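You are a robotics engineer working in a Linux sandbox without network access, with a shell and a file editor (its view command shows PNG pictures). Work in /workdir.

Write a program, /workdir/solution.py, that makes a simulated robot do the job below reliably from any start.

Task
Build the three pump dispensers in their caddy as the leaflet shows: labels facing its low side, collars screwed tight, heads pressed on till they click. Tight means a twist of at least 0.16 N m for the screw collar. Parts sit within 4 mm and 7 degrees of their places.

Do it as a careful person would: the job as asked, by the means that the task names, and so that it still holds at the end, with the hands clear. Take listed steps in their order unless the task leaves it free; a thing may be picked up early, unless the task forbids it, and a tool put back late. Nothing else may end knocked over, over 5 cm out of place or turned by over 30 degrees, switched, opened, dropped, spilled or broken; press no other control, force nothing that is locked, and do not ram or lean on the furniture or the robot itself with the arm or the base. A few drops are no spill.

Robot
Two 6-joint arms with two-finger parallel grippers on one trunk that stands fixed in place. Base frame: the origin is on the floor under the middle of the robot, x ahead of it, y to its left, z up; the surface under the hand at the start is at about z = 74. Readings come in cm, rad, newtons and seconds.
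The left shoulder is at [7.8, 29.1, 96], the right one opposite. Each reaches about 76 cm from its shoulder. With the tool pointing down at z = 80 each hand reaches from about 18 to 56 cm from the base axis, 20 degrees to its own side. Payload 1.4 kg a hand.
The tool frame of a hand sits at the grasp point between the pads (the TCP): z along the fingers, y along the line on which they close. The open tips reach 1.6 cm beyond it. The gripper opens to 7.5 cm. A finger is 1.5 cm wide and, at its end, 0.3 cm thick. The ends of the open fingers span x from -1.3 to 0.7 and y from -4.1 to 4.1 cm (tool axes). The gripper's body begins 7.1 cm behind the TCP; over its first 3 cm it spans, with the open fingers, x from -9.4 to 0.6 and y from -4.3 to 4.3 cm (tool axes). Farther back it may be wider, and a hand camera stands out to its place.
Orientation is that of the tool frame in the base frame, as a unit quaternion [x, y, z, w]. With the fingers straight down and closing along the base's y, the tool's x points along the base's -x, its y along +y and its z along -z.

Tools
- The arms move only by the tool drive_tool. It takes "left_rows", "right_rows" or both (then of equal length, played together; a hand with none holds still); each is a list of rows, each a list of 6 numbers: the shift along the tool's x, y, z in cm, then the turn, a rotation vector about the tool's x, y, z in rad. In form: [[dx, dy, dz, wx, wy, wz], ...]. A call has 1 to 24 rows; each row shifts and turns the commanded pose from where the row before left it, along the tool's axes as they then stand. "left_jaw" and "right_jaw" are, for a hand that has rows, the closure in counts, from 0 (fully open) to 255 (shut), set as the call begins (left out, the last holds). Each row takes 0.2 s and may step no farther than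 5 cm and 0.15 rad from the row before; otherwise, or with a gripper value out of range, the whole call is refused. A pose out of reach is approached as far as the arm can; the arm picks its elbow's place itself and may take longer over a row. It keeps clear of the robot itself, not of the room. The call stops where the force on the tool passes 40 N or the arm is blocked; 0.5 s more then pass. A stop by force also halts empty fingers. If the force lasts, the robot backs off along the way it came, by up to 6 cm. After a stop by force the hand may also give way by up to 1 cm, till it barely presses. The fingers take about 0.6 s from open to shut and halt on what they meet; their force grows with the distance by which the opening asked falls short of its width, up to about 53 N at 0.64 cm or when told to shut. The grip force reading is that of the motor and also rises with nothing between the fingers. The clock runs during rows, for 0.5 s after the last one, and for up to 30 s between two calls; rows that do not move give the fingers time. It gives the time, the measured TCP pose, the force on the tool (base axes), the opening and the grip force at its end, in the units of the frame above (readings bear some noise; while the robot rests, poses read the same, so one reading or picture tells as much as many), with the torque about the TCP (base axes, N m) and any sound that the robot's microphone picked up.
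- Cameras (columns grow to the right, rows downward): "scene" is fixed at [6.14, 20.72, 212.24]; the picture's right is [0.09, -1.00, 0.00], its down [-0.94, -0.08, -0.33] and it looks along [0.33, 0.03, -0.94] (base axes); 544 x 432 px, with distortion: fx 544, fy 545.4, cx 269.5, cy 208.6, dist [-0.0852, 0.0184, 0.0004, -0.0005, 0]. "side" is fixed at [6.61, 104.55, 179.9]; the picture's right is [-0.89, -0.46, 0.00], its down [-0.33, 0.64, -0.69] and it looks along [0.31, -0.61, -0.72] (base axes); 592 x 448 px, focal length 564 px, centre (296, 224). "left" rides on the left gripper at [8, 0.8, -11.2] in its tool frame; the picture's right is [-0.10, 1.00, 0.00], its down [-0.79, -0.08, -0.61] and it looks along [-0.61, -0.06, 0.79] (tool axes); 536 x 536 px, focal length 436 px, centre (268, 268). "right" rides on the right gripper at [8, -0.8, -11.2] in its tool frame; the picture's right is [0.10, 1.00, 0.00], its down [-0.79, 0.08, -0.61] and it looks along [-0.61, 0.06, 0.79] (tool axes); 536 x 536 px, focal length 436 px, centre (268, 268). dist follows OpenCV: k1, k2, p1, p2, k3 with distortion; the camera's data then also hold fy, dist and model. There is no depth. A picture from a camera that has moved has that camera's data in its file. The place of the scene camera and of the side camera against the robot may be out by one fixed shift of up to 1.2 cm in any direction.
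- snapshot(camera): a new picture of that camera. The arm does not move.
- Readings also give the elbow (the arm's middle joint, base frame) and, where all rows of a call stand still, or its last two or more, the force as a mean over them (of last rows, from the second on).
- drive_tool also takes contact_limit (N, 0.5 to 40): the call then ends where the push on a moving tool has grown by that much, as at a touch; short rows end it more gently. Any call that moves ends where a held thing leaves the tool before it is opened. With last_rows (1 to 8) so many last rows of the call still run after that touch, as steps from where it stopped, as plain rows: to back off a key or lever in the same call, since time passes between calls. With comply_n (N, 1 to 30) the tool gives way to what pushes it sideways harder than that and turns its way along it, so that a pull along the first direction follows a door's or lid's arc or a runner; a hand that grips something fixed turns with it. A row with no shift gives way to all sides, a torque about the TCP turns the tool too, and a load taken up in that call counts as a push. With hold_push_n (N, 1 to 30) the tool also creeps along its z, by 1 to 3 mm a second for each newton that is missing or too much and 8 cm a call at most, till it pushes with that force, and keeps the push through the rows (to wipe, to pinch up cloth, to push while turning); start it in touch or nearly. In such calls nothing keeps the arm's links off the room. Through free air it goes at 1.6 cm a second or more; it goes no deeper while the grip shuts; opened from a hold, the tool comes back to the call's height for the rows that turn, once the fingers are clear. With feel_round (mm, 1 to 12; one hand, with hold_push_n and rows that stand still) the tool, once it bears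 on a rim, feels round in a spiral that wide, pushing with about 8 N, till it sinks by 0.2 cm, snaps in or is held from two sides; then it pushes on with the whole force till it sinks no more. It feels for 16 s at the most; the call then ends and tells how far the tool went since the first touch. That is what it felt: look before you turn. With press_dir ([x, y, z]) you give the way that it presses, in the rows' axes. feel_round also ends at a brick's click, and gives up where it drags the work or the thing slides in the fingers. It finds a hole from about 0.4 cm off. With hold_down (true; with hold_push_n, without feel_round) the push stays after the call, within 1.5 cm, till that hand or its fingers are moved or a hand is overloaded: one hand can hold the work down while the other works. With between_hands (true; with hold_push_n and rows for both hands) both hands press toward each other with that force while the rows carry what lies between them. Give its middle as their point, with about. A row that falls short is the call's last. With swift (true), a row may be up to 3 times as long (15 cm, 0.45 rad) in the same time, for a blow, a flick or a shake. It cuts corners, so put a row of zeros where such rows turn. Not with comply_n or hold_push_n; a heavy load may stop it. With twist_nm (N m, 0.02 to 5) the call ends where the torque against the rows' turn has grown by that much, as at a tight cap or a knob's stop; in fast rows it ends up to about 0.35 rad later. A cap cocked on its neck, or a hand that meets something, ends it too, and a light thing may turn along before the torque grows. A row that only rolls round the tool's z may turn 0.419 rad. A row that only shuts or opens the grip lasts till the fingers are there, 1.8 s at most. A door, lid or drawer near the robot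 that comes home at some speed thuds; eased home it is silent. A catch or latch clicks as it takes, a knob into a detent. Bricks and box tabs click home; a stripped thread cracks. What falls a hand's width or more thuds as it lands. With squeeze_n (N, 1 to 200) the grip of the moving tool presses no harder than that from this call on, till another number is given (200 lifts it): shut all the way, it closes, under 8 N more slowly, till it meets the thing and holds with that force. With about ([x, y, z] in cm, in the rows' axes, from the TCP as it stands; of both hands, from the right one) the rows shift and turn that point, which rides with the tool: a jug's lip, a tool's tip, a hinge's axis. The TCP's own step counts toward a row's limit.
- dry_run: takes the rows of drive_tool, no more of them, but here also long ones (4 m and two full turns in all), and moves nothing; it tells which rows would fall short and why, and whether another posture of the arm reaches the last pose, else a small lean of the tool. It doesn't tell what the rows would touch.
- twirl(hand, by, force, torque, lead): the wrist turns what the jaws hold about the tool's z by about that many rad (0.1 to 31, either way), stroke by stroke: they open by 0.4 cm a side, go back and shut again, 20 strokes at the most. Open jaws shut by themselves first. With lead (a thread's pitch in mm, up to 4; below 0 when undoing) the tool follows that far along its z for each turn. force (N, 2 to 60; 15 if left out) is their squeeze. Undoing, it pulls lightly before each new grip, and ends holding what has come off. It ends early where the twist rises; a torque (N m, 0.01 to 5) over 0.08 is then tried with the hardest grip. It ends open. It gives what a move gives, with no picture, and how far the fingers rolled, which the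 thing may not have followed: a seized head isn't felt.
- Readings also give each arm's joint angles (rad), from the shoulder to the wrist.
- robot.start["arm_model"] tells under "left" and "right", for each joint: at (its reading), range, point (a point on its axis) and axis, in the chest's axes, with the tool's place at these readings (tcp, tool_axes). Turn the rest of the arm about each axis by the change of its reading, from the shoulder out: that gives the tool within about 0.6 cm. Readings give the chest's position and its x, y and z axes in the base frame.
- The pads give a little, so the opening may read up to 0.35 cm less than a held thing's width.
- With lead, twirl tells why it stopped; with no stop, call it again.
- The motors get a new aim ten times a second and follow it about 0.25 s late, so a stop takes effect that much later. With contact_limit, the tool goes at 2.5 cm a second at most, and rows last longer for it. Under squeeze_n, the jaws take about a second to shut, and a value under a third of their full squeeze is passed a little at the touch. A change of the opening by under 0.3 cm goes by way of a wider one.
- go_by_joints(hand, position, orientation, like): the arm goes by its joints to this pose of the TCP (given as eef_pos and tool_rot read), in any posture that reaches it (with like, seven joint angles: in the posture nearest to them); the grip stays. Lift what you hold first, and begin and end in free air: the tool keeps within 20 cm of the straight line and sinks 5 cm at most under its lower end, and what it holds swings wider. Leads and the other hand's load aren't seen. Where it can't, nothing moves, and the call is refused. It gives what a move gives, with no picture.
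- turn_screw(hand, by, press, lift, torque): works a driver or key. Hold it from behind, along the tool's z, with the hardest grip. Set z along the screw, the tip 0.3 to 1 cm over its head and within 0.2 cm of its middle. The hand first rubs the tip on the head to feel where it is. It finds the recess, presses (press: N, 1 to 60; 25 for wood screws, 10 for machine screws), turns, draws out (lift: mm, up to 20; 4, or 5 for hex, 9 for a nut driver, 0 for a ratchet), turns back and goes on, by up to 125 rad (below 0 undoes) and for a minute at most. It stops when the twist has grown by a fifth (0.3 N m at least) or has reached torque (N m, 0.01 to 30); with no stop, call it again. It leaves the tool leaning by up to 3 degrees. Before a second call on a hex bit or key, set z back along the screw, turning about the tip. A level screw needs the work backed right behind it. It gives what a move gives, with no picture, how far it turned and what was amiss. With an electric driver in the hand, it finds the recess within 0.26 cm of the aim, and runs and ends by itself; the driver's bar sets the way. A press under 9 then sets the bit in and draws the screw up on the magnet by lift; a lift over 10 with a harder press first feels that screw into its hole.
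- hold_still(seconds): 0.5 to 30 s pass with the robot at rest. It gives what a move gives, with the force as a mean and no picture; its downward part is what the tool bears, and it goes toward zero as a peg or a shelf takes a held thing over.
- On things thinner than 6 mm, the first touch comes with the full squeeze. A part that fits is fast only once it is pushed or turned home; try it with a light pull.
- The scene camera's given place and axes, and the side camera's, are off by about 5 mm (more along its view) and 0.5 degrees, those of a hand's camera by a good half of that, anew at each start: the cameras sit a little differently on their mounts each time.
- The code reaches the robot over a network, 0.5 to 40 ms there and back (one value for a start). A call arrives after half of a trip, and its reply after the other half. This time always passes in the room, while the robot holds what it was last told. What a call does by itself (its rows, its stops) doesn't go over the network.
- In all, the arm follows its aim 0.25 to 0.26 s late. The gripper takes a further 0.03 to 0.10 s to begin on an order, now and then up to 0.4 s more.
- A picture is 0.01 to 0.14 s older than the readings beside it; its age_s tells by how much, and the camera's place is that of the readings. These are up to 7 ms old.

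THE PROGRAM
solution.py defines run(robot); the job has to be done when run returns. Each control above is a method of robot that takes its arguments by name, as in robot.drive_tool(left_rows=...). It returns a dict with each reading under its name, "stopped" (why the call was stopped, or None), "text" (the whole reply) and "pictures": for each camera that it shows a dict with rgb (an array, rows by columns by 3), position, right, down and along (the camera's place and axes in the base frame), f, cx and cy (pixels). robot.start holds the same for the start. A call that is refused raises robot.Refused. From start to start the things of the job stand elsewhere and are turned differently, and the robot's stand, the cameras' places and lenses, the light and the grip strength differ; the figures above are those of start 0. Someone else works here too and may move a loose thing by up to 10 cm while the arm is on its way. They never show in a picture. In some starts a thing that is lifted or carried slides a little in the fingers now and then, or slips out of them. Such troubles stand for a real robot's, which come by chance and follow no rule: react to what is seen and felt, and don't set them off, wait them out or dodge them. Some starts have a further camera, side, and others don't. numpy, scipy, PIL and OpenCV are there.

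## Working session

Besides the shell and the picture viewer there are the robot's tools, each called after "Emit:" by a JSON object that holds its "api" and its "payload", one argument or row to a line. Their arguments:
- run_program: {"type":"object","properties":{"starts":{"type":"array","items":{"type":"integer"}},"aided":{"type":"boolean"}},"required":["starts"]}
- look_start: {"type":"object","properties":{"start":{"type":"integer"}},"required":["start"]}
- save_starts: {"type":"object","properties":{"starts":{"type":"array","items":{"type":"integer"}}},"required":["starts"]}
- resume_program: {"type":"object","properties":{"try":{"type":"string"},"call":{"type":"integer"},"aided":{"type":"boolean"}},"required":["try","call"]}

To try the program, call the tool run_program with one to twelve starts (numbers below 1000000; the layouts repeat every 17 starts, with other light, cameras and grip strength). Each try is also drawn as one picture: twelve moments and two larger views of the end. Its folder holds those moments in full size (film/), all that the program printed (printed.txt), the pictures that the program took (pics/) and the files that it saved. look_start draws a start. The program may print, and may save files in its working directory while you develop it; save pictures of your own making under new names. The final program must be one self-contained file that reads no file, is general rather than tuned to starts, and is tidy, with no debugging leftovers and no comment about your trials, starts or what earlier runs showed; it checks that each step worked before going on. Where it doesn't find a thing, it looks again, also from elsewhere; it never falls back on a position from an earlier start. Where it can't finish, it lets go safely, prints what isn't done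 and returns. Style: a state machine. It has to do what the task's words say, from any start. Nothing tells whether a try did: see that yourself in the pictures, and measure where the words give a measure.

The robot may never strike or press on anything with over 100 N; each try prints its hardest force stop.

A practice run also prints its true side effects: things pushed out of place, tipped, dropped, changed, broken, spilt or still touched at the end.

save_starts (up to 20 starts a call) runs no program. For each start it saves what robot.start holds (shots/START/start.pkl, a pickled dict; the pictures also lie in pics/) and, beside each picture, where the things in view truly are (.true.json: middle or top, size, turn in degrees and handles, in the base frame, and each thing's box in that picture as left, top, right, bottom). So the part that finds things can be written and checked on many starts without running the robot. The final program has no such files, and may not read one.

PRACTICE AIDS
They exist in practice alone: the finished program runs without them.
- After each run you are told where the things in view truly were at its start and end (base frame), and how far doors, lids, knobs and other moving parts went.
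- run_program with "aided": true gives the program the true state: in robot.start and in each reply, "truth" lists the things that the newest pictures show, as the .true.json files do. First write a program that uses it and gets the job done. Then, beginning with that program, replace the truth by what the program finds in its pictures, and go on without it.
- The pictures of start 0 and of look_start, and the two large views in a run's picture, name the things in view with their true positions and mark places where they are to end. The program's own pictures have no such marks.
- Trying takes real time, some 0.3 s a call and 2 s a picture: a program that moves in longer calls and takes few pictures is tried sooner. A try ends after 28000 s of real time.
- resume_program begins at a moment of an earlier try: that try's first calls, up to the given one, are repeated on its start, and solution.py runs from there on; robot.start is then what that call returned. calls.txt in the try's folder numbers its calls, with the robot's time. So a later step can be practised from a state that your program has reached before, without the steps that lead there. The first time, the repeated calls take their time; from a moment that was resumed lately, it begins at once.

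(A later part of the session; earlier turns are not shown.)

```bash
cd /workdir && ls && wc -l src/*.py dev/*.py && cat mk.sh && cat src/p8*.py
```

```text
dev
mk.sh
pics
runs
shots
solution.py
src
start0
tmp
   182 src/p1_geometry.py
   126 src/p2_shapes.py
   196 src/p3_vision.py
   238 src/p4_belief.py
   489 src/p5_world.py
   322 src/p6_motion.py
   265 src/p7_plans.py
   578 src/p8_task.py
    34 dev/ex1.py
    34 dev/ex2.py
     9 dev/ex3.py
    30 dev/ex4.py
    55 dev/ex_base.py
   147 dev/hooks.py
    40 dev/kin0.py
    90 dev/vis0.py
    43 dev/x1.py
  2878 total
#!/bin/bash
# usage: mk.sh [extra files]  -> development build
cd /workdir; cat src/p*.py dev/hooks.py "$@" > solution.py; python -m py_compile solution.py && rm -rf __pycache__


# -------------------------------------------------------------------------------------- task

LET_GO, SEATED = spread(.15, .15, .02, .04), spread(.05, .03, .004, .02)
PITCH, THREAD, FREE_RUN = .3, .6, 11.7
SNUG, TIGHT = .09, .27
PATIENCE = 16


class Job:
    """One part of the leaflet's list and the pocket that it belongs to."""

    def __init__(self, kind, pocket):
        self.kind, self.pocket, self.spec = kind, pocket, PARTS[kind]
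        self.part, self.done, self.attempts, self.misfits = None, False, 0, 0
        self.turned, self.idle_twists, self.snug_at = 0., [], None

    def __str__(self):
        bottle = COLOURS[self.pocket] + ' bottle'
        return bottle if self.kind in COLOURS else '%s of the %s' % (self.kind, bottle)


class Builder:
    """The state machine. Each state is a method that gives the next one."""

    def __init__(self, robot):
        self.world = world = World(robot)
        self.arms = [Arm(world, side) for side in SIDES]
        for arm, other in zip(self.arms, self.arms[::-1]):
            arm.other = other
            arm.read(robot.start)
        self.caddy = world.one('caddy')
        self.jobs = [Job(kind or colour, pocket) for kind in (None, 'seal', 'pump', 'collar', 'head')
                     for pocket, colour in enumerate(COLOURS)]
        self.job = self.plan = self.strokes = self.heading = self.way_out = self.unsearched = None
        self.state, self.setbacks = self.begin, 0

    def step(self):
        try:
            self.state = self.state()
        except (Setback, self.world.robot.Refused) as setback:
            print('%s: %s' % (self.job or 'start', setback))
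            self.setbacks += 1
            self.state = self.recover if self.setbacks < 4 * PATIENCE else None

    # ---- looking

    def rest(self, arm):
        if norm(arm.tool.q - REST) > .2:
            arm.travel(REST)

    def overview(self):
        """Looks through the fixed cameras."""
        for name in self.world.cameras:
            if name not in SIDES:
                self.world.look(name, seek=not all(thing.located for thing in self.world.things))

    def view(self, points, distance, thing=None):
        """Looks at some points with the hand that sees them best. Gives the study, if any."""
        (_, q), arm = min(((best_view(arm, points, distance, thing), arm) for arm in self.arms),
                          key=lambda offer: offer[0][0])
        if q is None:
            return None
        if thing:
            thing.viewpoints.append(arm.view_from(q).p)
        if Room(arm).clearance(q[None], arm.balls())[0] < FAR - .1:
            self.rest(arm.other)
        try:
            arm.travel(q)
        except Setback:
            self.rest(arm.other)
            arm.travel(q)
        return self.world.look(arm.side, seek=not all(t.located for t in self.world.things))

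    def examine(self, thing):
        """Looks at a thing from new sides until it is clear how it stands, or that it's gone."""
        misses = 0
        for _ in range(5):
            points = apply(thing.T, thing.shape.points[::1 + len(thing.shape.points) // 40])
            study = self.view(points, 24 + thing.shape.radius, thing)
            if study and thing in study.clear and not thing.ambiguous:
                return
            misses += bool(study and thing in study.missing)
            if misses == 2:
                self.world.lose(thing)
            if not thing.located:
                break
        raise Setback('got no clear view of the %s' % thing.kind)

    def has_moved(self, arm, *things):
        """Looks with a hand's camera. Tells if one of these things isn't where it was."""
        before = [thing.middle for thing in things]
        study = self.world.look(arm.side)
        return any(thing in study.missing or not thing.located or norm(thing.middle - middle) > 2
                   for thing, middle in zip(things, before))

    def loose_parts(self):
        return [t for t in self.world.all(self.job.kind) if t.located and not t.fitted]

    def begin(self):
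        pictures = self.world.robot.start['pictures']
        for name in sorted(pictures):
            self.world.look(name, pictures[name], seek=name not in SIDES)
        return self.survey

    def survey(self):
        for arm in self.arms:
            self.rest(arm)
        self.overview()
        for thing in (self.caddy, self.world.one('rack'), *map(self.world.one, COLOURS)):
            if thing.located and (thing.ambiguous or thing.kind == 'rack'):
                self.examine(thing)
        return self.choose

    def search(self):
        """Goes over the table with the hands' cameras, from where the thing was last known."""
        world = self.world
        if self.caddy.located and self.loose_parts():
            self.unsearched = None
            return self.choose
        if self.unsearched is None:
            lost = [t for t in world.all(self.job.kind) if not t.located and t.p.any()]
            hint = lost[0].p if lost else (40, 10, TABLE)
            spots = table_spots(world, 5., 16)
            self.unsearched = spots[np.argsort(norm((spots - hint)[:, :2], axis=1))]
            world.tumbled.update([self.job.kind] * bool(self.job.attempts > 1))
        spots = self.unsearched
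        if not len(spots):
            self.unsearched, self.job.attempts = None, self.job.attempts + PATIENCE // 3
            raise Setback('found nothing to go on with')
        self.unsearched = spots[1:]
        study = self.view(spots[norm(spots - spots[0], axis=1) < 9] + UP, 30)
        if study:
            seen = ~study.scenery(study.bodies).hides(spots + UP, None)
            seen &= study.view.inside(study.view.project(spots), 30) & (study.view.depth(spots) < 60)
            self.unsearched = spots[~seen & (norm(spots - spots[0], axis=1) > 6)]
        return self.search

    # ---- planning

    def pending(self):
        """The first job that is still to do, unless an earlier one of its bottle has failed."""
        failed = {job.pocket for job in self.jobs if not job.done and job.attempts >= PATIENCE}
        return next((job for job in self.jobs if not job.done and job.pocket not in failed), None)

    def goal(self, kind):
        """Where a part of this kind belongs in the pocket of the job."""
        pocket, spec = self.job.pocket, PARTS[kind]
        if kind in COLOURS:
            return Place(self.caddy, shift((POCKETS[pocket], 0, CADDY_FLOOR)), spec.entry)
        bottle = self.world.one(COLOURS[pocket])
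        yaw = yaw_of(self.caddy.T) - yaw_of(bottle.T)
        return Place(bottle, standing(spec.seat * UP, yaw), spec.entry)

    def misplacement(self, part):
        """A part's pose in the frame of its place, in the nearest turn that looks alike."""
        error = inverse(self.goal(part.kind).T) @ part.T
        period = {'head': 2 * math.pi}.get(part.kind, math.pi if part.kind in COLOURS else 1e-6)
        return error @ standing((0, 0, 0), wrap(yaw_of(error), period) - yaw_of(error))

    def sits(self, part):
        error = self.misplacement(part)
        return (not part.doubted and not isinstance(part.parent, Tool) and norm(error[:2, 3]) < .33
                and abs(error[2, 3]) < .35 and lean_of(error) < .1 and abs(yaw_of(error)) < .085)

    def choose(self):
        held = next((arm.load for arm in self.arms if arm.load), None)
        if held and held.fitted and self.job.attempts < PATIENCE + 3:
            self.job.attempts += 1
            return self.align
        self.job = job = self.pending()
        if held and not (job and job.kind == held.kind):
            return self.put_aside
        if not job:
            return self.finish
        job.attempts += 1
        if job.part:
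            return self.take_collar
        if not held:
            self.overview()
        parts = [held] if held else self.loose_parts()
        if not self.caddy.located or not parts:
            return self.search
        unclear = [t for t in (self.caddy, *parts) if t is not held and (t.ambiguous or t.doubted)]
        if unclear:
            self.examine(unclear[0])
            return self.choose
        for part in parts:
            if job.kind != 'head' and self.sits(part):
                return self.accept(part)
        self.plan = self.best_plan(parts)
        if not self.plan.arm:
            raise Setback('no hand can take it')
        return self.align if held else self.approach

    def best_plan(self, parts):
        """Fits a part directly if that is easy enough, else by way of the table, else drags it."""
        arms, goal = self.arms, self.goal(self.job.kind)
        places = {arm: place_costs(arm, parts[0], goal) for arm in arms}
        picks = {part: {arm: pick_costs(arm, part) for arm in arms} for part in parts}
        plan = cheapest(best_carry(arm, part, picks[part][arm], goal, places[arm])
                        for arm in arms for part in parts)
        if isinstance(parts[0].parent, Tool) and self.job.misfits % 6 == 5:
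            plan = plan._replace(cost=plan.cost + 30)
        if plan.cost > 7:
            plan = cheapest([plan, *(plan_relay(arms, part, picks[part], goal, places) for part in parts)])
        if not plan.arm:
            plan = cheapest(plan_drag(arm, part) for arm in arms for part in parts if not part.parent)
        return plan

    def put_aside(self):
        arm = next(arm for arm in self.arms if arm.load)
        part, picks = arm.load, pick_costs(arm, arm.load)
        self.plan = cheapest(best_carry(arm, part, picks, place, place_costs(arm, part, place))
                             for place in relay_places(self.world, part, Place(None, part.T, 0.)))
        if not self.plan.arm:
            raise Setback('found no place to put the %s down' % part.kind)
        return self.align

    # ---- fetching

    def reach(self, arm, part, grip, opening):
        """Brings a hand near a grip. Tells if the part is still there."""
        self.rest(arm.other)
        arm.jaws(opening)
        arm.travel(arm.tool.joints_for(withdrawn(part.T @ grip)))
        part.loosen(spread(.05, 0, 0, .01))
        return not self.has_moved(arm, part)

    def close_in(self, arm, part, grip):
        """Lines the open hand up with a grip by sight, and moves onto it."""
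        near = grip @ shift((0, 0, -1.5))
        self.way_out = arm, withdrawn(part.T @ grip)
        arm.glide(part.T @ near)
        arm.settle(part.T @ near, PAD, spread(.3, .5, .03, .05), 2)
        if self.has_moved(arm, part):
            raise Setback('the %s is no longer where it was' % part.kind)
        arm.glide(part.T @ grip, .7)
        arm.settle(part.T @ grip, PAD, spread(.15, .14, .025, .05), 5)

    def pinch(self, arm, part):
        spec = PARTS[part.kind]
        arm.jaws(0, spec.squeeze)
        if not .6 * spec.width < arm.tool.opening < spec.width + .6:
            part.doubted = True
            raise Setback('the fingers did not close on the %s' % part.kind)

    def approach(self):
        _, arm, part, grip, place = self.plan
        dragging = place.entry == 0
        if not self.reach(arm, part, grip, 0 if dragging else PARTS[part.kind].width + WIDE):
            return self.choose
        return self.drag if dragging else self.grasp

    def grasp(self):
        _, arm, part, grip, _ = self.plan
        tool, lift = arm.tool, lift_of(part)
        part.failures += 1
        self.close_in(arm, part, grip)
        self.pinch(arm, part)
        self.world.take(part, tool, grip)
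        part.failures -= 1
        self.way_out = arm, raised(tool.T, lift)
        arm.glide(self.way_out[1], 1.)
        self.way_out = None
        self.world.look(arm.side)
        return self.align

    def drag(self):
        _, arm, part, grip, place = self.plan
        tool, move = arm.tool, place.T[:3, 3] - part.p
        self.way_out = arm, withdrawn(part.T @ grip)
        for height, slack in ((1.5, .4), (.5, .15)):
            arm.glide(raised(part.T @ grip, height))
            arm.settle(raised(part.T @ grip, height), FINGERTIP, spread(slack, .3, .06, .1), 3)
            self.world.look(arm.side)
        start, tip = part.T @ grip, apply(part.T @ grip, FINGERTIP)
        path = tool.joints_for(np.array([shift(share * move) @ start for share in np.linspace(0, 1, 20)]))
        arm.work([path[0], *(path + arm.strain(tip, 3))])
        part.put(None, shift((apply(tool.T, FINGERTIP) - tip) * (1, 1, 0)) @ part.T, ON_TABLE)
        self.world.tumbled.add(part.kind)
        self.leave(arm)
        self.world.look(arm.side)
        return self.choose

    def leave(self, arm):
        self.way_out = arm, withdrawn(arm.tool.T)
        arm.glide(self.way_out[1])
        self.way_out = None

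    # ---- fitting

    @property
    def spec(self):
        return PARTS[self.plan.part.kind]

    @property
    def foot(self):
        """The lowest point of the part's axis, in the frame of the hand that holds it."""
        return apply(self.plan.part.local(), self.plan.part.shape.bottom * UP)

    def carried_to(self, height):
        """The tool's pose that puts the part in the hand at a height over its place."""
        return raised(self.plan.place.T, height) @ inverse(self.plan.part.local())

    def offset(self):
        """How far the foot of the part is beside its place, and how far above it."""
        part, place = self.plan.part, self.plan.place
        error = apply(part.T, part.shape.bottom * UP) - apply(place.T, part.shape.bottom * UP)
        return norm(error[:2]), error[2]

    def guess(self, play):
        """A shift to another side after each misfit, in case the sight is out by about the play."""
        angle = 2.4 * self.job.misfits
        return shift(play * (self.job.misfits > 1) * np.array([math.cos(angle), math.sin(angle), 0]))

    def line_up(self, goal, leeway, tries):
        """Brings the foot of the part to a goal, and the part upright."""
        slack = spread(.055, .15, .02, .025 if self.plan.part.shape.period else .3)
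        return self.plan.arm.settle(goal, self.foot, leeway * slack, tries)

    def lower(self, height, push=0.):
        """Lowers the part to a height over its place, and pushes if it is held up."""
        arm = self.plan.arm
        path = arm.line(self.carried_to(height), .4)
        strain = arm.strain(self.plan.part.p, push)
        arm.work([*path, *(path[-1] + share * strain for share in (.3, .6, 1) if push)])

    def misfit(self, reason):
        self.job.misfits += 1
        return Setback(reason)

    def place_has_moved(self):
        _, arm, _, _, place = self.plan
        self.caddy.loosen(spread(.08, 0, 0, .004))
        if place.anchor is not self.caddy:
            place.anchor.loosen(spread(.05, 0, 0, .02))
        self.caddy.doubted = self.has_moved(arm, place.anchor)
        return self.caddy.doubted

    def align(self):
        """Carries the part over its place. It looks at that first if it can't from above it."""
        _, arm, _, _, place = self.plan
        self.rest(arm.other)
        hover = arm.tool.joints_for(self.carried_to(place.entry + HOVER))
        if not place.anchor:
            arm.travel(hover)
            self.world.look(arm.side, seek=True)
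            return self.set_down
        if place.anchor is not self.caddy:
            shoulder = apply(place.anchor.T, ring(9.5, 2.5)[::5])
            view = arm.view_from(hover)
            if not view.inside(view.project(shoulder)).all():
                _, posture = best_view(arm, shoulder, 18, near=hover)
                arm.travel(hover if posture is None else posture)
                if self.place_has_moved():
                    return self.choose
        arm.travel(arm.tool.joints_for(self.carried_to(place.entry + HOVER)))
        if self.place_has_moved():
            return self.choose
        self.way_out = arm, self.carried_to(place.entry + HOVER)
        arm.glide(self.carried_to(place.entry + .8), .8)
        self.world.look(arm.side)
        return self.thread if place.entry > self.spec.snug else self.enter

    def thread(self):
        """Leads the part down the stretch where it has play."""
        arm, (*_, entry, snug, _) = self.plan.arm, self.spec
        self.line_up(self.guess(.3) @ self.carried_to(entry + .5), 2, 5)
        for height in sorted({max(entry - 2.2, snug + .8), snug + .8}, reverse=True):
            self.lower(height)
            self.world.look(arm.side)
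            beside, above = self.offset()
            if beside > .9 or above > height + .9:
                raise self.misfit('it missed its way in')
        return self.enter

    def enter(self):
        """Lines the part up closely, just over where its play ends, and sinks it in gently."""
        arm, snug = self.plan.arm, self.spec.snug
        tool = arm.tool
        for tries in (4, 7):
            q = tool.joints_for(self.guess(.09) @ self.carried_to(snug))
            self.line_up(tool.pose_at(q - .35 * arm.sinking(apply(tool.T, self.foot))), 1, tries)
            if tries == 4:
                self.world.look(arm.side)
        for _ in range(2):
            rest = self.offset()[1] - max(snug - .5, -.2)
            move = rest * arm.sinking(apply(tool.T, self.foot))
            arm.work([tool.q + share * move for share in (.3, .6, 1)])
            if self.offset()[1] < max(snug - .35, .2):
                break
        if self.plan.part.kind == 'head':
            return self.press
        if self.offset()[1] > max(snug - .28, .35):
            raise self.misfit('it caught on the rim')
        return self.seat if self.spec.push else self.release

    def seat(self):
        self.lower(0, self.spec.push)
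        if self.offset()[1] > .4:
            raise self.misfit('it did not go all the way in')
        return self.release

    def press(self):
        """Pushes a head onto its stem, harder and harder, until it clicks."""
        arm = self.plan.arm
        arm.sounds = ''
        for push in np.arange(5, self.spec.push + 1, 5):
            self.lower(np.clip(self.offset()[1], 0, .8), push)
            if 'snap' in arm.sounds or 'click' in arm.sounds:
                return self.release
            if push > 12 and self.offset()[1] > 1:
                break
        raise self.misfit('it did not click')

    def set_down(self):
        self.way_out = self.plan.arm, self.plan.arm.tool.T
        self.lower(0, 2)
        if self.offset()[1] < -.7:
            raise Setback('the table is not where it should be')
        return self.release

    def release(self):
        _, arm, part, _, place = self.plan
        arm.relax()
        if place.anchor:
            part.attach(place.anchor, LET_GO)
            part.anchor[2, 3] = place.local[2, 3]
            self.world.let_go = part
        else:
            part.put(None, shift((part.p - place.T[:3, 3]) * (1, 1, 0)) @ place.T,
                     ON_TABLE * .3 if place.T[2, 2] > .99 else FALLEN)
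            self.world.tumbled.update([part.kind] * bool(place.T[2, 2] < .99))
        part.doubted, part.viewpoints = True, []
        self.way_out = arm, withdrawn(arm.tool.T)
        arm.jaws(arm.tool.opening + NARROW)
        self.leave(arm)
        self.world.look(arm.side)
        return self.verify if place.anchor else self.choose

    def verify(self):
        """Checks by sight that the part sits in its place. A head that has clicked stays on."""
        part = self.plan.part
        if part.doubted:
            self.examine(part)
        if not self.sits(part) and part.kind != 'head':
            raise self.misfit('the %s does not sit in its place' % part.kind)
        return self.accept(part)

    def accept(self, part):
        job, place = self.job, self.goal(part.kind)
        beside = self.misplacement(part)[:3, 3] * (1, 1, 0) * (part.kind in COLOURS)
        yaw = yaw_of(inverse(place.T) @ part.T)
        part.put(place.anchor, place.local @ standing(beside, yaw), SEATED)
        part.fitted, job.part, job.done = True, job.part or part, part.kind != 'collar'
        self.world.let_go, job.misfits = None, 0
        return self.choose

    # ---- screwing

    def round_collar(self, heading):
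        return standing(self.job.part.p) @ grips('collar', heading, self.strokes.tilt + 0 * heading)

    def hand_heading(self):
        T = self.strokes.arm.tool.T
        return self.heading + wrap(math.atan2(-T[0, 1], T[1, 1]) - self.heading)

    def take_collar(self):
        collar = self.job.part
        self.strokes = strokes = min((plan_strokes(arm, collar) for arm in self.arms),
                                     key=lambda plan: plan.cost)
        if math.isinf(strokes.cost):
            raise Setback('no hand can turn it')
        grip = inverse(collar.T) @ self.round_collar(strokes.first)
        if not self.reach(strokes.arm, collar, grip, self.job.spec.width + NARROW):
            self.examine(collar)
            return self.choose
        self.close_in(strokes.arm, collar, grip)
        self.pinch(strokes.arm, collar)
        self.heading = strokes.first
        return self.screw

    def swing_back(self):
        """Lets go of the collar and takes it again at the start of the stroke."""
        collar, (_, arm, _, first, _) = self.job.part, self.strokes
        arm.relax()
        arm.jaws(self.job.spec.width + NARROW)
        headings = np.linspace(self.heading, first, 2 + int((first - self.heading) / .13))
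        arm.follow(arm.tool.joints_for(self.round_collar(headings[1:])))
        collar.parent.loosen(spread(.05, 0, 0, .06))
        self.caddy.loosen(spread(.1, 0, 0, .01))
        self.world.look(arm.side)
        arm.settle(self.round_collar(first), PAD, spread(.17, .17, .035, .2), 4)
        self.pinch(arm, collar)
        self.heading = first
        return self.screw

    def screw(self):
        """Turns the collar briskly while it runs free, and then by small steps until it's tight.

        Toward the end the hand presses down, so that the caddy doesn't turn along.
        """
        job, (_, arm, _, first, last) = self.job, self.strokes
        collar, room = job.part, self.heading - last
        brisk = job.turned < FREE_RUN - .15 and job.snug_at is None
        if room < .03 or not brisk and job.turned < FREE_RUN + .1 and room < min(1.4, first - last - .3):
            return self.swing_back
        step = min(room, FREE_RUN - job.turned if brisk else .14 if job.snug_at is None else .05)
        headings = np.linspace(self.heading, self.heading - step, 2 + int(step / .14))[1:]
        path = arm.tool.joints_for(self.round_collar(headings)) + arm.strain(collar.p, 3 if brisk else 13)
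        before = self.hand_heading()
        stopped = arm.work(path, **({'twist_nm': .25} if brisk else {}))
        self.heading -= step
        job.turned += before - self.hand_heading()
        if stopped:
            self.heading = self.hand_heading()
        collar.anchor[2, 3] = job.spec.seat - min(PITCH * job.turned / (2 * math.pi), THREAD)
        self.way_out = arm, withdrawn(arm.tool.T)
        twist = arm.reply[arm.side + '_moment'][2]
        rise = twist - np.median(job.idle_twists[-3:] or [.05])
        if rise < SNUG or brisk and not stopped:
            job.idle_twists += [twist] * (job.snug_at is None)
        elif job.snug_at is None:
            job.snug_at = job.turned
        if rise > TIGHT and not brisk:
            return self.square
        if job.turned > (2 * FREE_RUN if job.snug_at is None else job.snug_at + 1):
            job.snug_at, job.turned = None, FREE_RUN
            raise Setback('it turns without getting tight')
        return self.screw

    def square(self):
        """The bottle went along as far as its pocket lets it: it is put back by its collar."""
        arm, bottle = self.strokes.arm, self.job.part.parent
        arm.relax()
        self.caddy.loosen(spread(.3, 0, 0, .03))
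        bottle.loosen(spread(.15, 0, .01, .1))
        self.world.look(arm.side)
        place = self.goal(bottle.kind)
        turned = yaw_of(inverse(place.T) @ bottle.T) - yaw_of(self.misplacement(bottle))
        self.plan = Plan(0, arm, bottle, None, place._replace(local=place.local @ standing((0, 0, 0), turned)))
        bottle.attach(arm.tool, IN_HAND)
        self.way_out = arm, self.carried_to(place.entry + HOVER)
        return self.enter

    # ---- setbacks and the end

    def recover(self):
        """Takes a hand out of a tight spot. It lets go of anything that it isn't carrying."""
        if self.way_out:
            (arm, way_out), self.way_out = self.way_out, None
            part, place = self.plan.part, self.plan.place
            if not part.located and place.anchor and norm((part.p - place.T[:3, 3])[:2]) < 1:
                part.put(place.anchor, place.local, LET_GO)
                part.doubted, self.world.let_go = True, part
            arm.relax()
            if not arm.load:
                arm.jaws(max(arm.tool.opening, PARTS[self.job.kind].width + NARROW))
            arm.glide(way_out, 1.)
        return self.choose

    def finish(self):
        for arm in self.arms:
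            self.rest(arm)
        return None

    def report(self):
        undone = [str(job) for job in self.jobs if not job.done]
        print('Not done: %s.' % ', '.join(undone) if undone else 'All three dispensers are built.')


def run(robot):
    builder = Builder(robot)
    while builder.state:
        builder.step()
    builder.report()
```

```bash
cd /workdir && cat src/p1*.py src/p2*.py src/p3*.py
```

```text
"""Builds three pump dispensers in their caddy.

One filter keeps the poses of the parts, the cameras and the errors of both arms, and every
picture refines it by fitting the known outlines of the parts. A state machine fetches the parts
in the leaflet's order, lines each one up by sight, seats it by feel and checks the result.

Lengths are in cm, angles in rad, forces in N and torques in N m.
"""
import itertools
import math
from typing import NamedTuple

import cv2
import numpy as np
from scipy.spatial import ConvexHull
from scipy.spatial.transform import Rotation

# ---------------------------------------------------------------------------------- geometry

TABLE = 74.0
EYE = np.eye(3)
UP = EYE[2]
norm = np.linalg.norm


class Setback(Exception):
    """A step did not work as planned."""


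def ramp(x, zero, one):
    return np.clip((x - zero) / (one - zero), 0, 1)


def wrap(angle, period=2 * math.pi):
    return (angle + period / 2) % period - period / 2


def cross_matrix(v):
    return np.array([[0, -v[2], v[1]], [v[2], 0, -v[0]], [-v[1], v[0], 0]])


def rotation(vector):
    return cv2.Rodrigues(np.array(vector, float))[0]


def rotvec(R):
    return Rotation.from_matrix(R).as_rotvec()


def turn(axis, angle):
    """Rotation about the x, y or z axis (0, 1, 2), for one angle or an array of them."""
    c, s = np.cos(angle), np.sin(angle)
    i, j = (axis + 1) % 3, (axis + 2) % 3
    R = np.zeros(np.shape(angle) + (3, 3))
    R[..., axis, axis] = 1
    R[..., i, i], R[..., i, j], R[..., j, i], R[..., j, j] = c, -s, s, c
    return R


def pose(R=EYE, p=(0, 0, 0)):
    """Homogeneous matrix, or an array of them."""
    T = np.zeros(max(R.shape[:-2], np.shape(p)[:-1], key=len) + (4, 4))
    T[..., :3, :3], T[..., :3, 3], T[..., 3, 3] = R, p, 1
    return T


def shift(p):
    return pose(EYE, p)


def standing(p, yaw=0.):
    return pose(turn(2, yaw), p)


def inverse(T):
    R = np.swapaxes(T[..., :3, :3], -1, -2)
    return pose(R, -(R @ T[..., :3, 3:])[..., 0])


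def apply(T, points):
    return np.asarray(points) @ T[:3, :3].T + T[:3, 3]


def yaw_of(T):
    return math.atan2(T[1, 0] - T[0, 1], T[0, 0] + T[1, 1])


def lean_of(T):
    return math.acos(min(1., T[2, 2]))


def blend(A, B, share):
    """The pose that lies a share of the straight way from A to B."""
    R = A[:3, :3] @ rotation(share * rotvec(A[:3, :3].T @ B[:3, :3]))
    return pose(R, A[:3, 3] + share * (B[:3, 3] - A[:3, 3]))


def gap(A, B):
    """Distance and angle between two poses."""
    cosine = (np.sum(A[:3, :3] * B[:3, :3]) - 1) / 2
    return norm(A[:3, 3] - B[:3, 3]), math.acos(max(-1., min(1., cosine)))


def tool_axes(heading, tilt, roll=0.):
    """Fingers that lean by tilt from straight down toward heading, rolled about themselves."""
    return turn(2, heading) @ turn(1, math.pi - tilt) @ turn(2, roll)


def grid(*axes):
    return [a.ravel() for a in np.meshgrid(*axes, indexing='ij')]


# -------------------------------------------------------------------------------- kinematics

SIDES = {'left': -1, 'right': 1}
SHOULDER, UPPER_ARM, FOREARM, ELBOW_OFFSET, WRIST = 2., 26.4, 24.5, 6., 7.4
HAND = np.array([4.4, 0, 16.65])
PAD, FINGERTIP = np.array([0, 0, .9]), np.array([.15, 0, 1.44])
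LOWEST = np.array([-2.583, -1.535, .035, -1.535, .035, -2.059])
HIGHEST = np.array([3.019, 2.059, 3.054, 1.535, 3.106, 2.059])
STIFFNESS = np.array([80., 80, 80, 10, 10, 10])
FRICTION = np.array([6, 17, 16, 15, 12, 10]) * 1e-3


def base_of(sign):
    return np.array([6., -30 * sign, 96])


def links(sign, q):
    """Axes and origins of the six links, and the TCP, for joint angles of shape (..., 6)."""
    q = np.moveaxis(q, -1, 0)
    R = [turn(2, sign * q[0])]
    R += [R[0] @ turn(1, pitch) for pitch in np.cumsum(q[1:4], axis=0)]
    R.append(R[3] @ turn(0, sign * (q[4] - math.pi / 2)))
    R.append(R[4] @ turn(2, sign * q[5]))
    steps = ((SHOULDER, 0, 0), (0, 0, UPPER_ARM), (-ELBOW_OFFSET, 0, FOREARM), (0, 0, WRIST),
             (0, 0, 0), HAND)
    p = [base_of(sign) + 0 * R[0][..., 0]]
    for axes, step in zip(R, steps):
        p.append(p[-1] + axes @ np.array(step, float))
    return R, p


def forward(sign, q):
    R, p = links(sign, q)
    return pose(R[5], p[6])


def backward(sign, T):
    """Joint angles for tool poses of shape (..., 4, 4); NaN where the arm is too short."""
    x, y, z = np.moveaxis(T[..., :3, 3] - T[..., :3, :3] @ HAND - base_of(sign), -1, 0)
    heading = np.arctan2(y, x)
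    R = turn(2, -heading) @ T[..., :3, :3]
    pitch = np.arctan2(R[..., 0, 2], R[..., 2, 2]) % (2 * math.pi)
    R = turn(1, -pitch) @ R
    swing = np.arctan2(-R[..., 1, 2], R[..., 2, 2])
    R = turn(0, -swing) @ R
    out, up = np.hypot(x, y) - SHOULDER - WRIST * np.sin(pitch), z - WRIST * np.cos(pitch)
    lower = math.hypot(FOREARM, ELBOW_OFFSET)
    cosine = (out ** 2 + up ** 2 - UPPER_ARM ** 2 - lower ** 2) / (2 * UPPER_ARM * lower)
    bend = np.arccos(np.where(abs(cosine) <= 1, cosine, np.nan))
    lift = np.arctan2(out, up) - np.arctan2(lower * np.sin(bend), UPPER_ARM + lower * cosine)
    elbow = bend + math.atan2(ELBOW_OFFSET, FOREARM)
    return np.stack([sign * heading, lift, elbow, pitch - lift - elbow, sign * swing + math.pi / 2,
                     sign * np.arctan2(R[..., 1, 0], R[..., 0, 0])], -1)


def joint_axes(sign, R):
    return np.array([sign * UP, R[1][:, 1], R[2][:, 1], R[3][:, 1], sign * R[4][:, 0],
                     sign * R[5][:, 2]])


def weight_torques(sign, q):
    """Torque of the arm's own weight about each joint."""
    R, p = links(sign, q)
    middles = np.array([p[0], (p[1] + p[2]) / 2, (p[2] + p[3]) / 2, (p[3] + p[4]) / 2,
                        p[4] + 2 * R[5][:, 2], p[4] + R[5] @ [.5, 0, 7.5]])
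    weights = np.array([0, 1.3, 1., .45, .4, .6]) * .0981
    levers = np.array([weights[j:] @ (middles[j:] - p[j]) for j in range(6)])
    return np.sum(np.cross(UP, levers) * joint_axes(sign, R), 1)


# ------------------------------------------------------------------------------------ shapes

def ring(z, half, corner=None):
    """A circle, or a square with round corners, at height z."""
    a = (np.arange(40) + .5) * math.pi / 20
    corner = half if corner is None else corner
    around = np.c_[np.cos(a), np.sin(a)]
    return np.c_[(half - corner) * np.sign(around) + corner * around, np.full(40, float(z))]


def loft(*rings):
    return np.vstack([ring(*r) for r in rings])


def box(x0, x1, y0, y1, z0, z1):
    return np.array(list(itertools.product((x0, x1), (y0, y1), (z0, z1))), float)


def prism(half, profile):
    """A profile in y and z, drawn out along x."""
    return np.array([(x, y, z) for x in (-half, half) for y, z in profile], float)


class Piece:
    """A convex solid."""

    def __init__(self, points):
        self.points = points
        self.planes = np.unique(np.round(ConvexHull(points).equations, 5), axis=0)
        self.middle = (points.min(0) + points.max(0)) / 2
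        self.half = np.ptp(points, axis=0) / 2
        self.radius = norm(points - self.middle, axis=1).max()
        spare = norm(self.half[:2]) - norm((points - self.middle)[:, :2], axis=1).max()
        self.corner = min(spare / (math.sqrt(2) - 1), *self.half[:2])

    def hit(self, origin, rays, grow=0.):
        """Multiple of each ray at which it enters the solid, or infinity."""
        entry = np.full(len(rays), np.inf)
        to = self.middle - origin
        miss = to @ to - (rays @ to) ** 2 / np.einsum('ij,ij->i', rays, rays)
        near = np.flatnonzero(miss < (self.radius + grow) ** 2)
        if len(near):
            rate = rays[near] @ self.planes[:, :3].T + 1e-12
            cut = (grow - self.planes[:, :3] @ origin - self.planes[:, 3]) / rate
            first = np.where(rate < 0, cut, -np.inf).max(1)
            last = np.where(rate > 0, cut, np.inf).min(1)
            entry[near] = np.where((first < last) & (last > 0), first, np.inf)
        return entry

    def distance(self, points):
        """Distance of points from the solid's bounding box, with its upright edges rounded."""
        d = abs(points - self.middle) - self.half
        x, y, z = d[:, 0] + self.corner, d[:, 1] + self.corner, d[:, 2]
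        side = np.hypot(np.maximum(x, 0), np.maximum(y, 0)) + np.minimum(np.maximum(x, y), 0)
        side -= self.corner
        return np.hypot(np.maximum(side, 0), np.maximum(z, 0)) + np.minimum(np.maximum(side, z), 0)


class Shape:
    """Convex pieces of one colour. The outline repeats after a turn by period (0: it is round).

    falls holds the ways in which it may lie on the table: (turn about its axis, lean) in degrees.
    """

    def __init__(self, colour, solids, period=0., falls=(), blocks=None):
        self.colour, self.period = colour, period
        self.pieces = [Piece(s) for s in solids]
        self.blocks = self.pieces if blocks is None else [Piece(b) for b in blocks]
        self.points = np.vstack(solids)
        self.middle = (self.points.min(0) + self.points.max(0)) / 2
        self.radius = norm(self.points - self.middle, axis=1).max()
        self.area = sum(ConvexHull(solid).area for solid in solids) / 4
        self.bottom, self.height = self.points[:, 2].min(), self.points[:, 2].max()
        self.falls = [turn(1, math.radians(lean)) @ turn(2, math.radians(spin))
                      for spin, lean in falls]

    def resting(self, spot, yaw=0., fall=EYE):
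        """Its pose on the table with its middle over a spot."""
        R = turn(2, yaw) @ fall
        return pose(R, (*(spot[:2] - (R @ self.middle)[:2]), TABLE - (self.points @ R[2]).min()))


def finger_shape(side):
    sections = ((1.44, .55, 1.46, -.22, .01, .26), (1.34, .56, 1.42, -.56, .01, .3),
                (-1.28, .57, .02, -1.85, .01, .755), (-5.62, .6, -4.22, -5.64, .27, 2.54),
                (-7., .6, -7., -9., .27, 2.8))
    rings = [np.array([(x0, inner, z0), (x0, outer, z0), (x1, inner, z1), (x1, inner + .25, z1)])
             * (1, side, 1) for z0, x0, z1, x1, inner, outer in sections]
    return Shape('dark', [np.vstack(rings[:3]), np.vstack(rings[2:4]), np.vstack(rings[3:])])


COLOURS = ('green', 'brown', 'blue')
POCKETS = (-8., 0., 8.)
RACK_HOLES = (-6., 0., 6.)
CADDY_FLOOR, BOTTLE_TOP, RACK_TOP, PUMP_TIP = 1.2, 12.2, 12., -11.2
BOTTLE = [loft((0, 2.4, 1.), (.15, 2.55, 1.15), (9.2, 2.55, 1.15), (9.55, 2.39, 1.1), (10.4, 1.1)),
          loft((10.3, 1.21), (12.08, 1.24), (12.16, 1.17))]
SHAPES = {
    **{colour: Shape(colour, BOTTLE, math.pi / 2, [(0, 90)]) for colour in COLOURS},
    'seal': Shape('orange', [loft((0, .91), (.8, .91)), loft((.8, 1.22), (1.2, 1.22), (1.26, 1.15))],
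                  falls=[(0, 69), (0, 180)]),
    'pump': Shape('white', [loft((PUMP_TIP, .2), (PUMP_TIP + .08, .255), (-4.1, .255)),
                            loft((-4.2, .26), (-3, .6), (0, .6)), loft((0, 1.2), (.2, 1.2)),
                            loft((.1, .755), (1.87, .755), (1.98, .66)),
                            loft((1.9, .35), (3.9, .35), (3.97, .3))], falls=[(0, 85)]),
    'collar': Shape('dark', [loft((0, 1.59), (2.07, 1.59), (2.2, 1.46))], falls=[(0, 90)]),
    'head': Shape('dark', [loft((0, 1.08), (.95, 1.08)),
                           loft((.9, 1.08), (1.73, 1.245), (2., 1.245), (2.1, 1.17)),
                           box(-.35, .35, -3.7, -1, 1.4, 1.92),
                           prism(.35, ((-3.6, 1.4), (-3.7, 1.92), (-4.34, 1.4), (-4.1, 1.3)))],
                  2 * math.pi, [(0, 180), (11, 84), (169, 84)]),
    'caddy': Shape('wood', [box(-11.7, 11.7, -3.53, 2.9, 0, 3.92),
                            prism(11.7, ((2.7, 0), (3.53, 0), (3.53, 6.15), (2.95, 6.15),
                                         (2.7, 5.85)))], 2 * math.pi),
    'rack': Shape('rack', [box(-10, 10, -1.98, 1.98, 10.75, 11.97),
                           box(-10, -8.8, -1.98, 1.98, 0, 10.85), box(8.8, 10, -1.98, 1.98, 0, 10.85),
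                           box(-10, 10, -3.42, 3.42, 0, .38)], math.pi),
    'leaflet': Shape('paper', [prism(21.2, ((0, 0), (15.3, 26), (15.6, 26), (.4, 0)))], 2 * math.pi,
                     blocks=[box(-22, 22, 2.5 * k - .5, 20, 0, 4.33 * (k + 1)) for k in range(6)]),
}
FINGERS = {side: finger_shape(side) for side in (1, -1)}
PALM = Shape('dark', [box(-9.4, .6, -4.8, 4.8, -10, -6.7), loft((-21, 3), (-9, 3)) - (4.4, 0, 0)])
LENS = Shape('dark', [box(6.9, 11.2, -2.5, 2.5, -14, -10), box(-2, 8, -1.3, 1.3, -14, -10.5)])
TRUNK = Shape('dark', [box(-7.5, 16.7, -42.5, 42.5, 81, 89.5), loft((89, 4.5), (160, 4.5))])


# ------------------------------------------------------------------------------------ vision

# Blur makes things look smaller by about this many pixels all round.
BLEED = .4


class View:
    """A camera's lens at a pose whose axes are the picture's right, down and along."""

    def __init__(self, picture, T):
        self.R, self.p = T[:3, :3], T[:3, 3]
        self.focal = np.array([picture['f'], picture.get('fy', picture['f'])])
        self.centre = np.array([picture['cx'], picture['cy']]) - .5
        self.distortion = picture.get('dist')
        self.size = np.array(picture['rgb'].shape[1::-1])

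    def distort(self, xy):
        if self.distortion is None:
            return xy
        k1, k2, p1, p2, k3 = self.distortion
        x, y = xy[..., 0], xy[..., 1]
        r = np.minimum(x * x + y * y, 1.)
        gain = 1 + r * (k1 + r * (k2 + r * k3))
        return np.stack([x * gain + 2 * p1 * x * y + p2 * (r + 2 * x * x),
                         y * gain + p1 * (r + 2 * y * y) + 2 * p2 * x * y], -1)

    def project(self, points):
        q = (points - self.p) @ self.R
        return self.distort(q[..., :2] / np.maximum(q[..., 2:], .05)) * self.focal + self.centre

    def depth(self, points):
        return (points - self.p) @ self.R[:, 2]

    def scale(self, point):
        """Pixels for each cm at that point."""
        return self.focal[0] / max(self.depth(point), 2.)

    def inside(self, pixels, border=4):
        return np.all((pixels > border) & (pixels < self.size - 1 - border), -1)

    def on_level(self, pixels, z):
        """Where the rays of these pixels meet the level z; far off if they don't."""
        seen = (np.asarray(pixels, float) - self.centre) / self.focal
        xy = seen
        for _ in range(4):
            xy = xy + seen - self.distort(xy)
        rays = xy @ self.R[:, :2].T + self.R[:, 2]
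        reach = (z - self.p[2]) / (rays[..., 2:] + 1e-9)
        return self.p + rays * np.where(reach > 0, reach, 1e3)

    def slopes(self, points, normals):
        """How fast the pixels of points move along their normals with a twist of the points."""
        moved = self.project(points + .01 * EYE[:, None]) - self.project(points)
        pull = np.einsum('kij,ij->ik', moved, normals) / .01
        return np.c_[pull, np.cross(points, pull)]


def outline(shape, T, view, spacing=2.5):
    """Points on a shape's outline, in its own frame, and their outward normals in the picture."""
    points, normals = [np.zeros((0, 3))], [np.zeros((0, 2))]
    eye = apply(inverse(T), view.p)
    for piece in shape.pieces:
        corners = apply(T, piece.points)
        if view.depth(corners).min() < .5:
            continue
        pixels = view.project(corners)
        start = cv2.convexHull(pixels.astype(np.float32), returnPoints=False).ravel()
        end = np.roll(start, -1)
        edges = pixels[end] - pixels[start]
        lengths = norm(edges, axis=1) + 1e-9
        way = np.r_[0, np.cumsum(lengths)]
        count = int(np.clip(way[-1] / spacing, 8, 240))
        at = (np.arange(count) + .5) * way[-1] / count
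        k = np.searchsorted(way, at) - 1
        share = ((at - way[k]) / lengths[k])[:, None]
        found = piece.points[start[k]] * (1 - share) + piece.points[end[k]] * share
        free = np.ones(count, bool)
        for other in shape.pieces:
            if other is not piece:
                free &= np.isinf(other.hit(eye, found - eye, .02))
        points.append(found[free])
        normals.append((edges[k, ::-1] * (1, -1) / lengths[k, None])[free])
    return np.vstack(points), np.vstack(normals)


def sample(image, pixels):
    pixels = np.asarray(pixels, np.float32)
    flat = pixels.reshape(-1, pixels.shape[-2], 2)
    values = cv2.remap(image, flat, None, cv2.INTER_LINEAR, borderMode=cv2.BORDER_REPLICATE)
    return values.reshape(pixels.shape[:-1] + image.shape[2:])


def commonest_colour(pixels):
    """The colour that most of the brighter pixels share."""
    logs = np.log(pixels + 1.)
    logs = logs[logs.mean(1) > np.percentile(logs.mean(1), 80) - .6]
    hues = np.diff(logs, axis=1)
    trials = hues[::max(1, len(hues) // 80)]
    close = norm(trials[:, None] - hues, axis=2) < .03
    return np.exp(np.median(logs[close[close.sum(1).argmax()]], axis=0)) - 1


class Photo:
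    """A picture, balanced so that the table is grey, and its maps of the parts' colours."""

    def __init__(self, rgb, table_colour):
        self.image = rgb.astype(np.float32) / np.float32(table_colour)
        r, g, b = cv2.split(cv2.GaussianBlur(self.image, (0, 0), .6))
        total = r + g + b + .1
        self.light, self.red, self.yellow = (r + g + b) / 3, (r - g) / total, (g - b) / total
        self.maps = {}

    def map(self, colour):
        if colour not in self.maps:
            self.maps[colour] = self.likeness(colour).astype(np.float32)
        return self.maps[colour]

    def likeness(self, colour):
        light, red, yellow = self.light, self.red, self.yellow
        if colour == 'orange':
            return ramp(red, .07, .17) * ramp(red - 1.15 * yellow, -.01, .03)
        if colour == 'brown':
            return ramp(red, .03, .09) * ramp(red - 1.15 * yellow, -.03, .01) * ramp(light, .8, .55)
        if colour == 'wood':
            return (ramp(yellow, .02, .055) * ramp(yellow - 1.05 * red, -.01, .01)
                    * ramp(red, 0, .02))
        if colour == 'rack':
            return ramp(red, .04, .09) * ramp(red - .7 * yellow, -.01, .015)
        if colour == 'green':
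            return ramp(red, -.04, -.1) * ramp(yellow, -.05, 0)
        if colour == 'blue':
            return ramp(yellow, -.06, -.13) * ramp(red, -.01, -.05)
        if colour == 'dark':
            return ramp(light, .75, .4) * ramp(np.hypot(red, yellow + .015), .11, .06)
        if colour == 'table':
            return ramp(light, .4, .6) * ramp(np.hypot(red, yellow), .04, .02) * (1 - self.map('paper'))
        if colour == 'paper':
            return ramp(light, .6, .8) * ramp(red + yellow, -.01, -.025)
        return (ramp(light, .4, .6) * ramp(red + yellow, 0, -.03)
                * ramp(np.hypot(red, yellow + .02), .09, .05))

    def grain(self, width):
        """How clearly the picture has edges of one direction, as vectors of twice their angle."""
        if width not in self.maps:
            image = cv2.GaussianBlur(np.sqrt(self.image), (0, 0), .4 + .3 * width)
            x, y = (cv2.Sobel(image, -1, k, 1 - k) * width / 8 for k in (1, 0))
            sums = np.dstack([(x * x - y * y).sum(2), (2 * x * y).sum(2), (x * x + y * y).sum(2)])
            sums = cv2.GaussianBlur(sums, (0, 0), .8 * width)
            self.maps[width] = sums[..., :2] / (sums[..., 2:] + 2e-4)
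        return self.maps[width]

    def borders(self, pixels, normals, width):
        """How well the picture's edges, of whatever colours, run across the normals."""
        x, y = np.moveaxis(normals, -1, 0)
        grain = sample(self.grain(width), pixels)
        return grain[..., 0] * (x * x - y * y) + grain[..., 1] * 2 * x * y

    def edges(self, colour, pixels, normals, reach):
        """Offset along each normal to where the colour ends, and how clear that edge is.

        White things take on the shade of what is round them, so any edge may be theirs.
        """
        steps = np.arange(-int(2 * reach) - 8, int(2 * reach) + 9) / 2
        lines = pixels[:, None] + steps[:, None] * normals[:, None]
        aside = normals[:, None, ::-1] * (-.6, .6)
        colours = (sample(self.image, lines + aside) + sample(self.image, lines - aside)) / 2
        sums = np.cumsum(sample(self.map(colour), lines), 1)
        at = np.arange(8, len(steps) - 8)
        drop = (sums[:, at - 2] - sums[:, at - 7] - sums[:, at + 6] + sums[:, at + 1]) / 5
        contrast = norm(colours[:, at + 1] - colours[:, at - 1], axis=2)
        if colour == 'white':
            drop = np.maximum(drop, self.borders(lines[:, at], normals[:, None], 1) - .2)
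        best = (np.maximum(drop, 0) * contrast * (1 - .4 * (steps[at] / (reach + 1)) ** 2)).argmax(1)
        row = np.arange(len(pixels))
        near = at[best, None] + np.arange(-3, 4)
        change = colours[row, near[:, -1]] - colours[row, near[:, 0]]
        slope = colours[row[:, None], near + 1] - colours[row[:, None], near - 1]
        mass = np.maximum(np.einsum('ijk,ik->ij', slope, change), 0) ** 2 + 1e-15
        clear = ramp(drop[row, best], .15, .45) * ramp(contrast[row, best], .02, .08)
        return (mass * steps[near]).sum(1) / mass.sum(1) + BLEED, clear

    def search(self, colour, pixels, normals, window, blocked):
        """Shifts of an outline within a window, and how well it borders the colour at each."""
        step = max(1., window / 14)
        shifts = np.c_[tuple(grid(*[np.arange(-int(window / step), int(window / step) + 1)] * 2))]
        every = 1 + len(pixels) // 100
        lines = pixels[::every] + step * shifts[:, None]
        reach = normals[::every] * (.5 + step)
        inner, outer = (sample(self.map(colour), lines + k * reach) for k in (-1, 1))
        fit = inner - outer
        if colour == 'white':
            fit = .4 * fit + .7 * self.borders(lines, normals[::every], round(.4 + step / 2))
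        usable = 1 - sample(blocked, lines)
        return step * shifts, (fit * usable).sum(1) / np.maximum(usable.sum(1), .7 * usable.shape[1])
```

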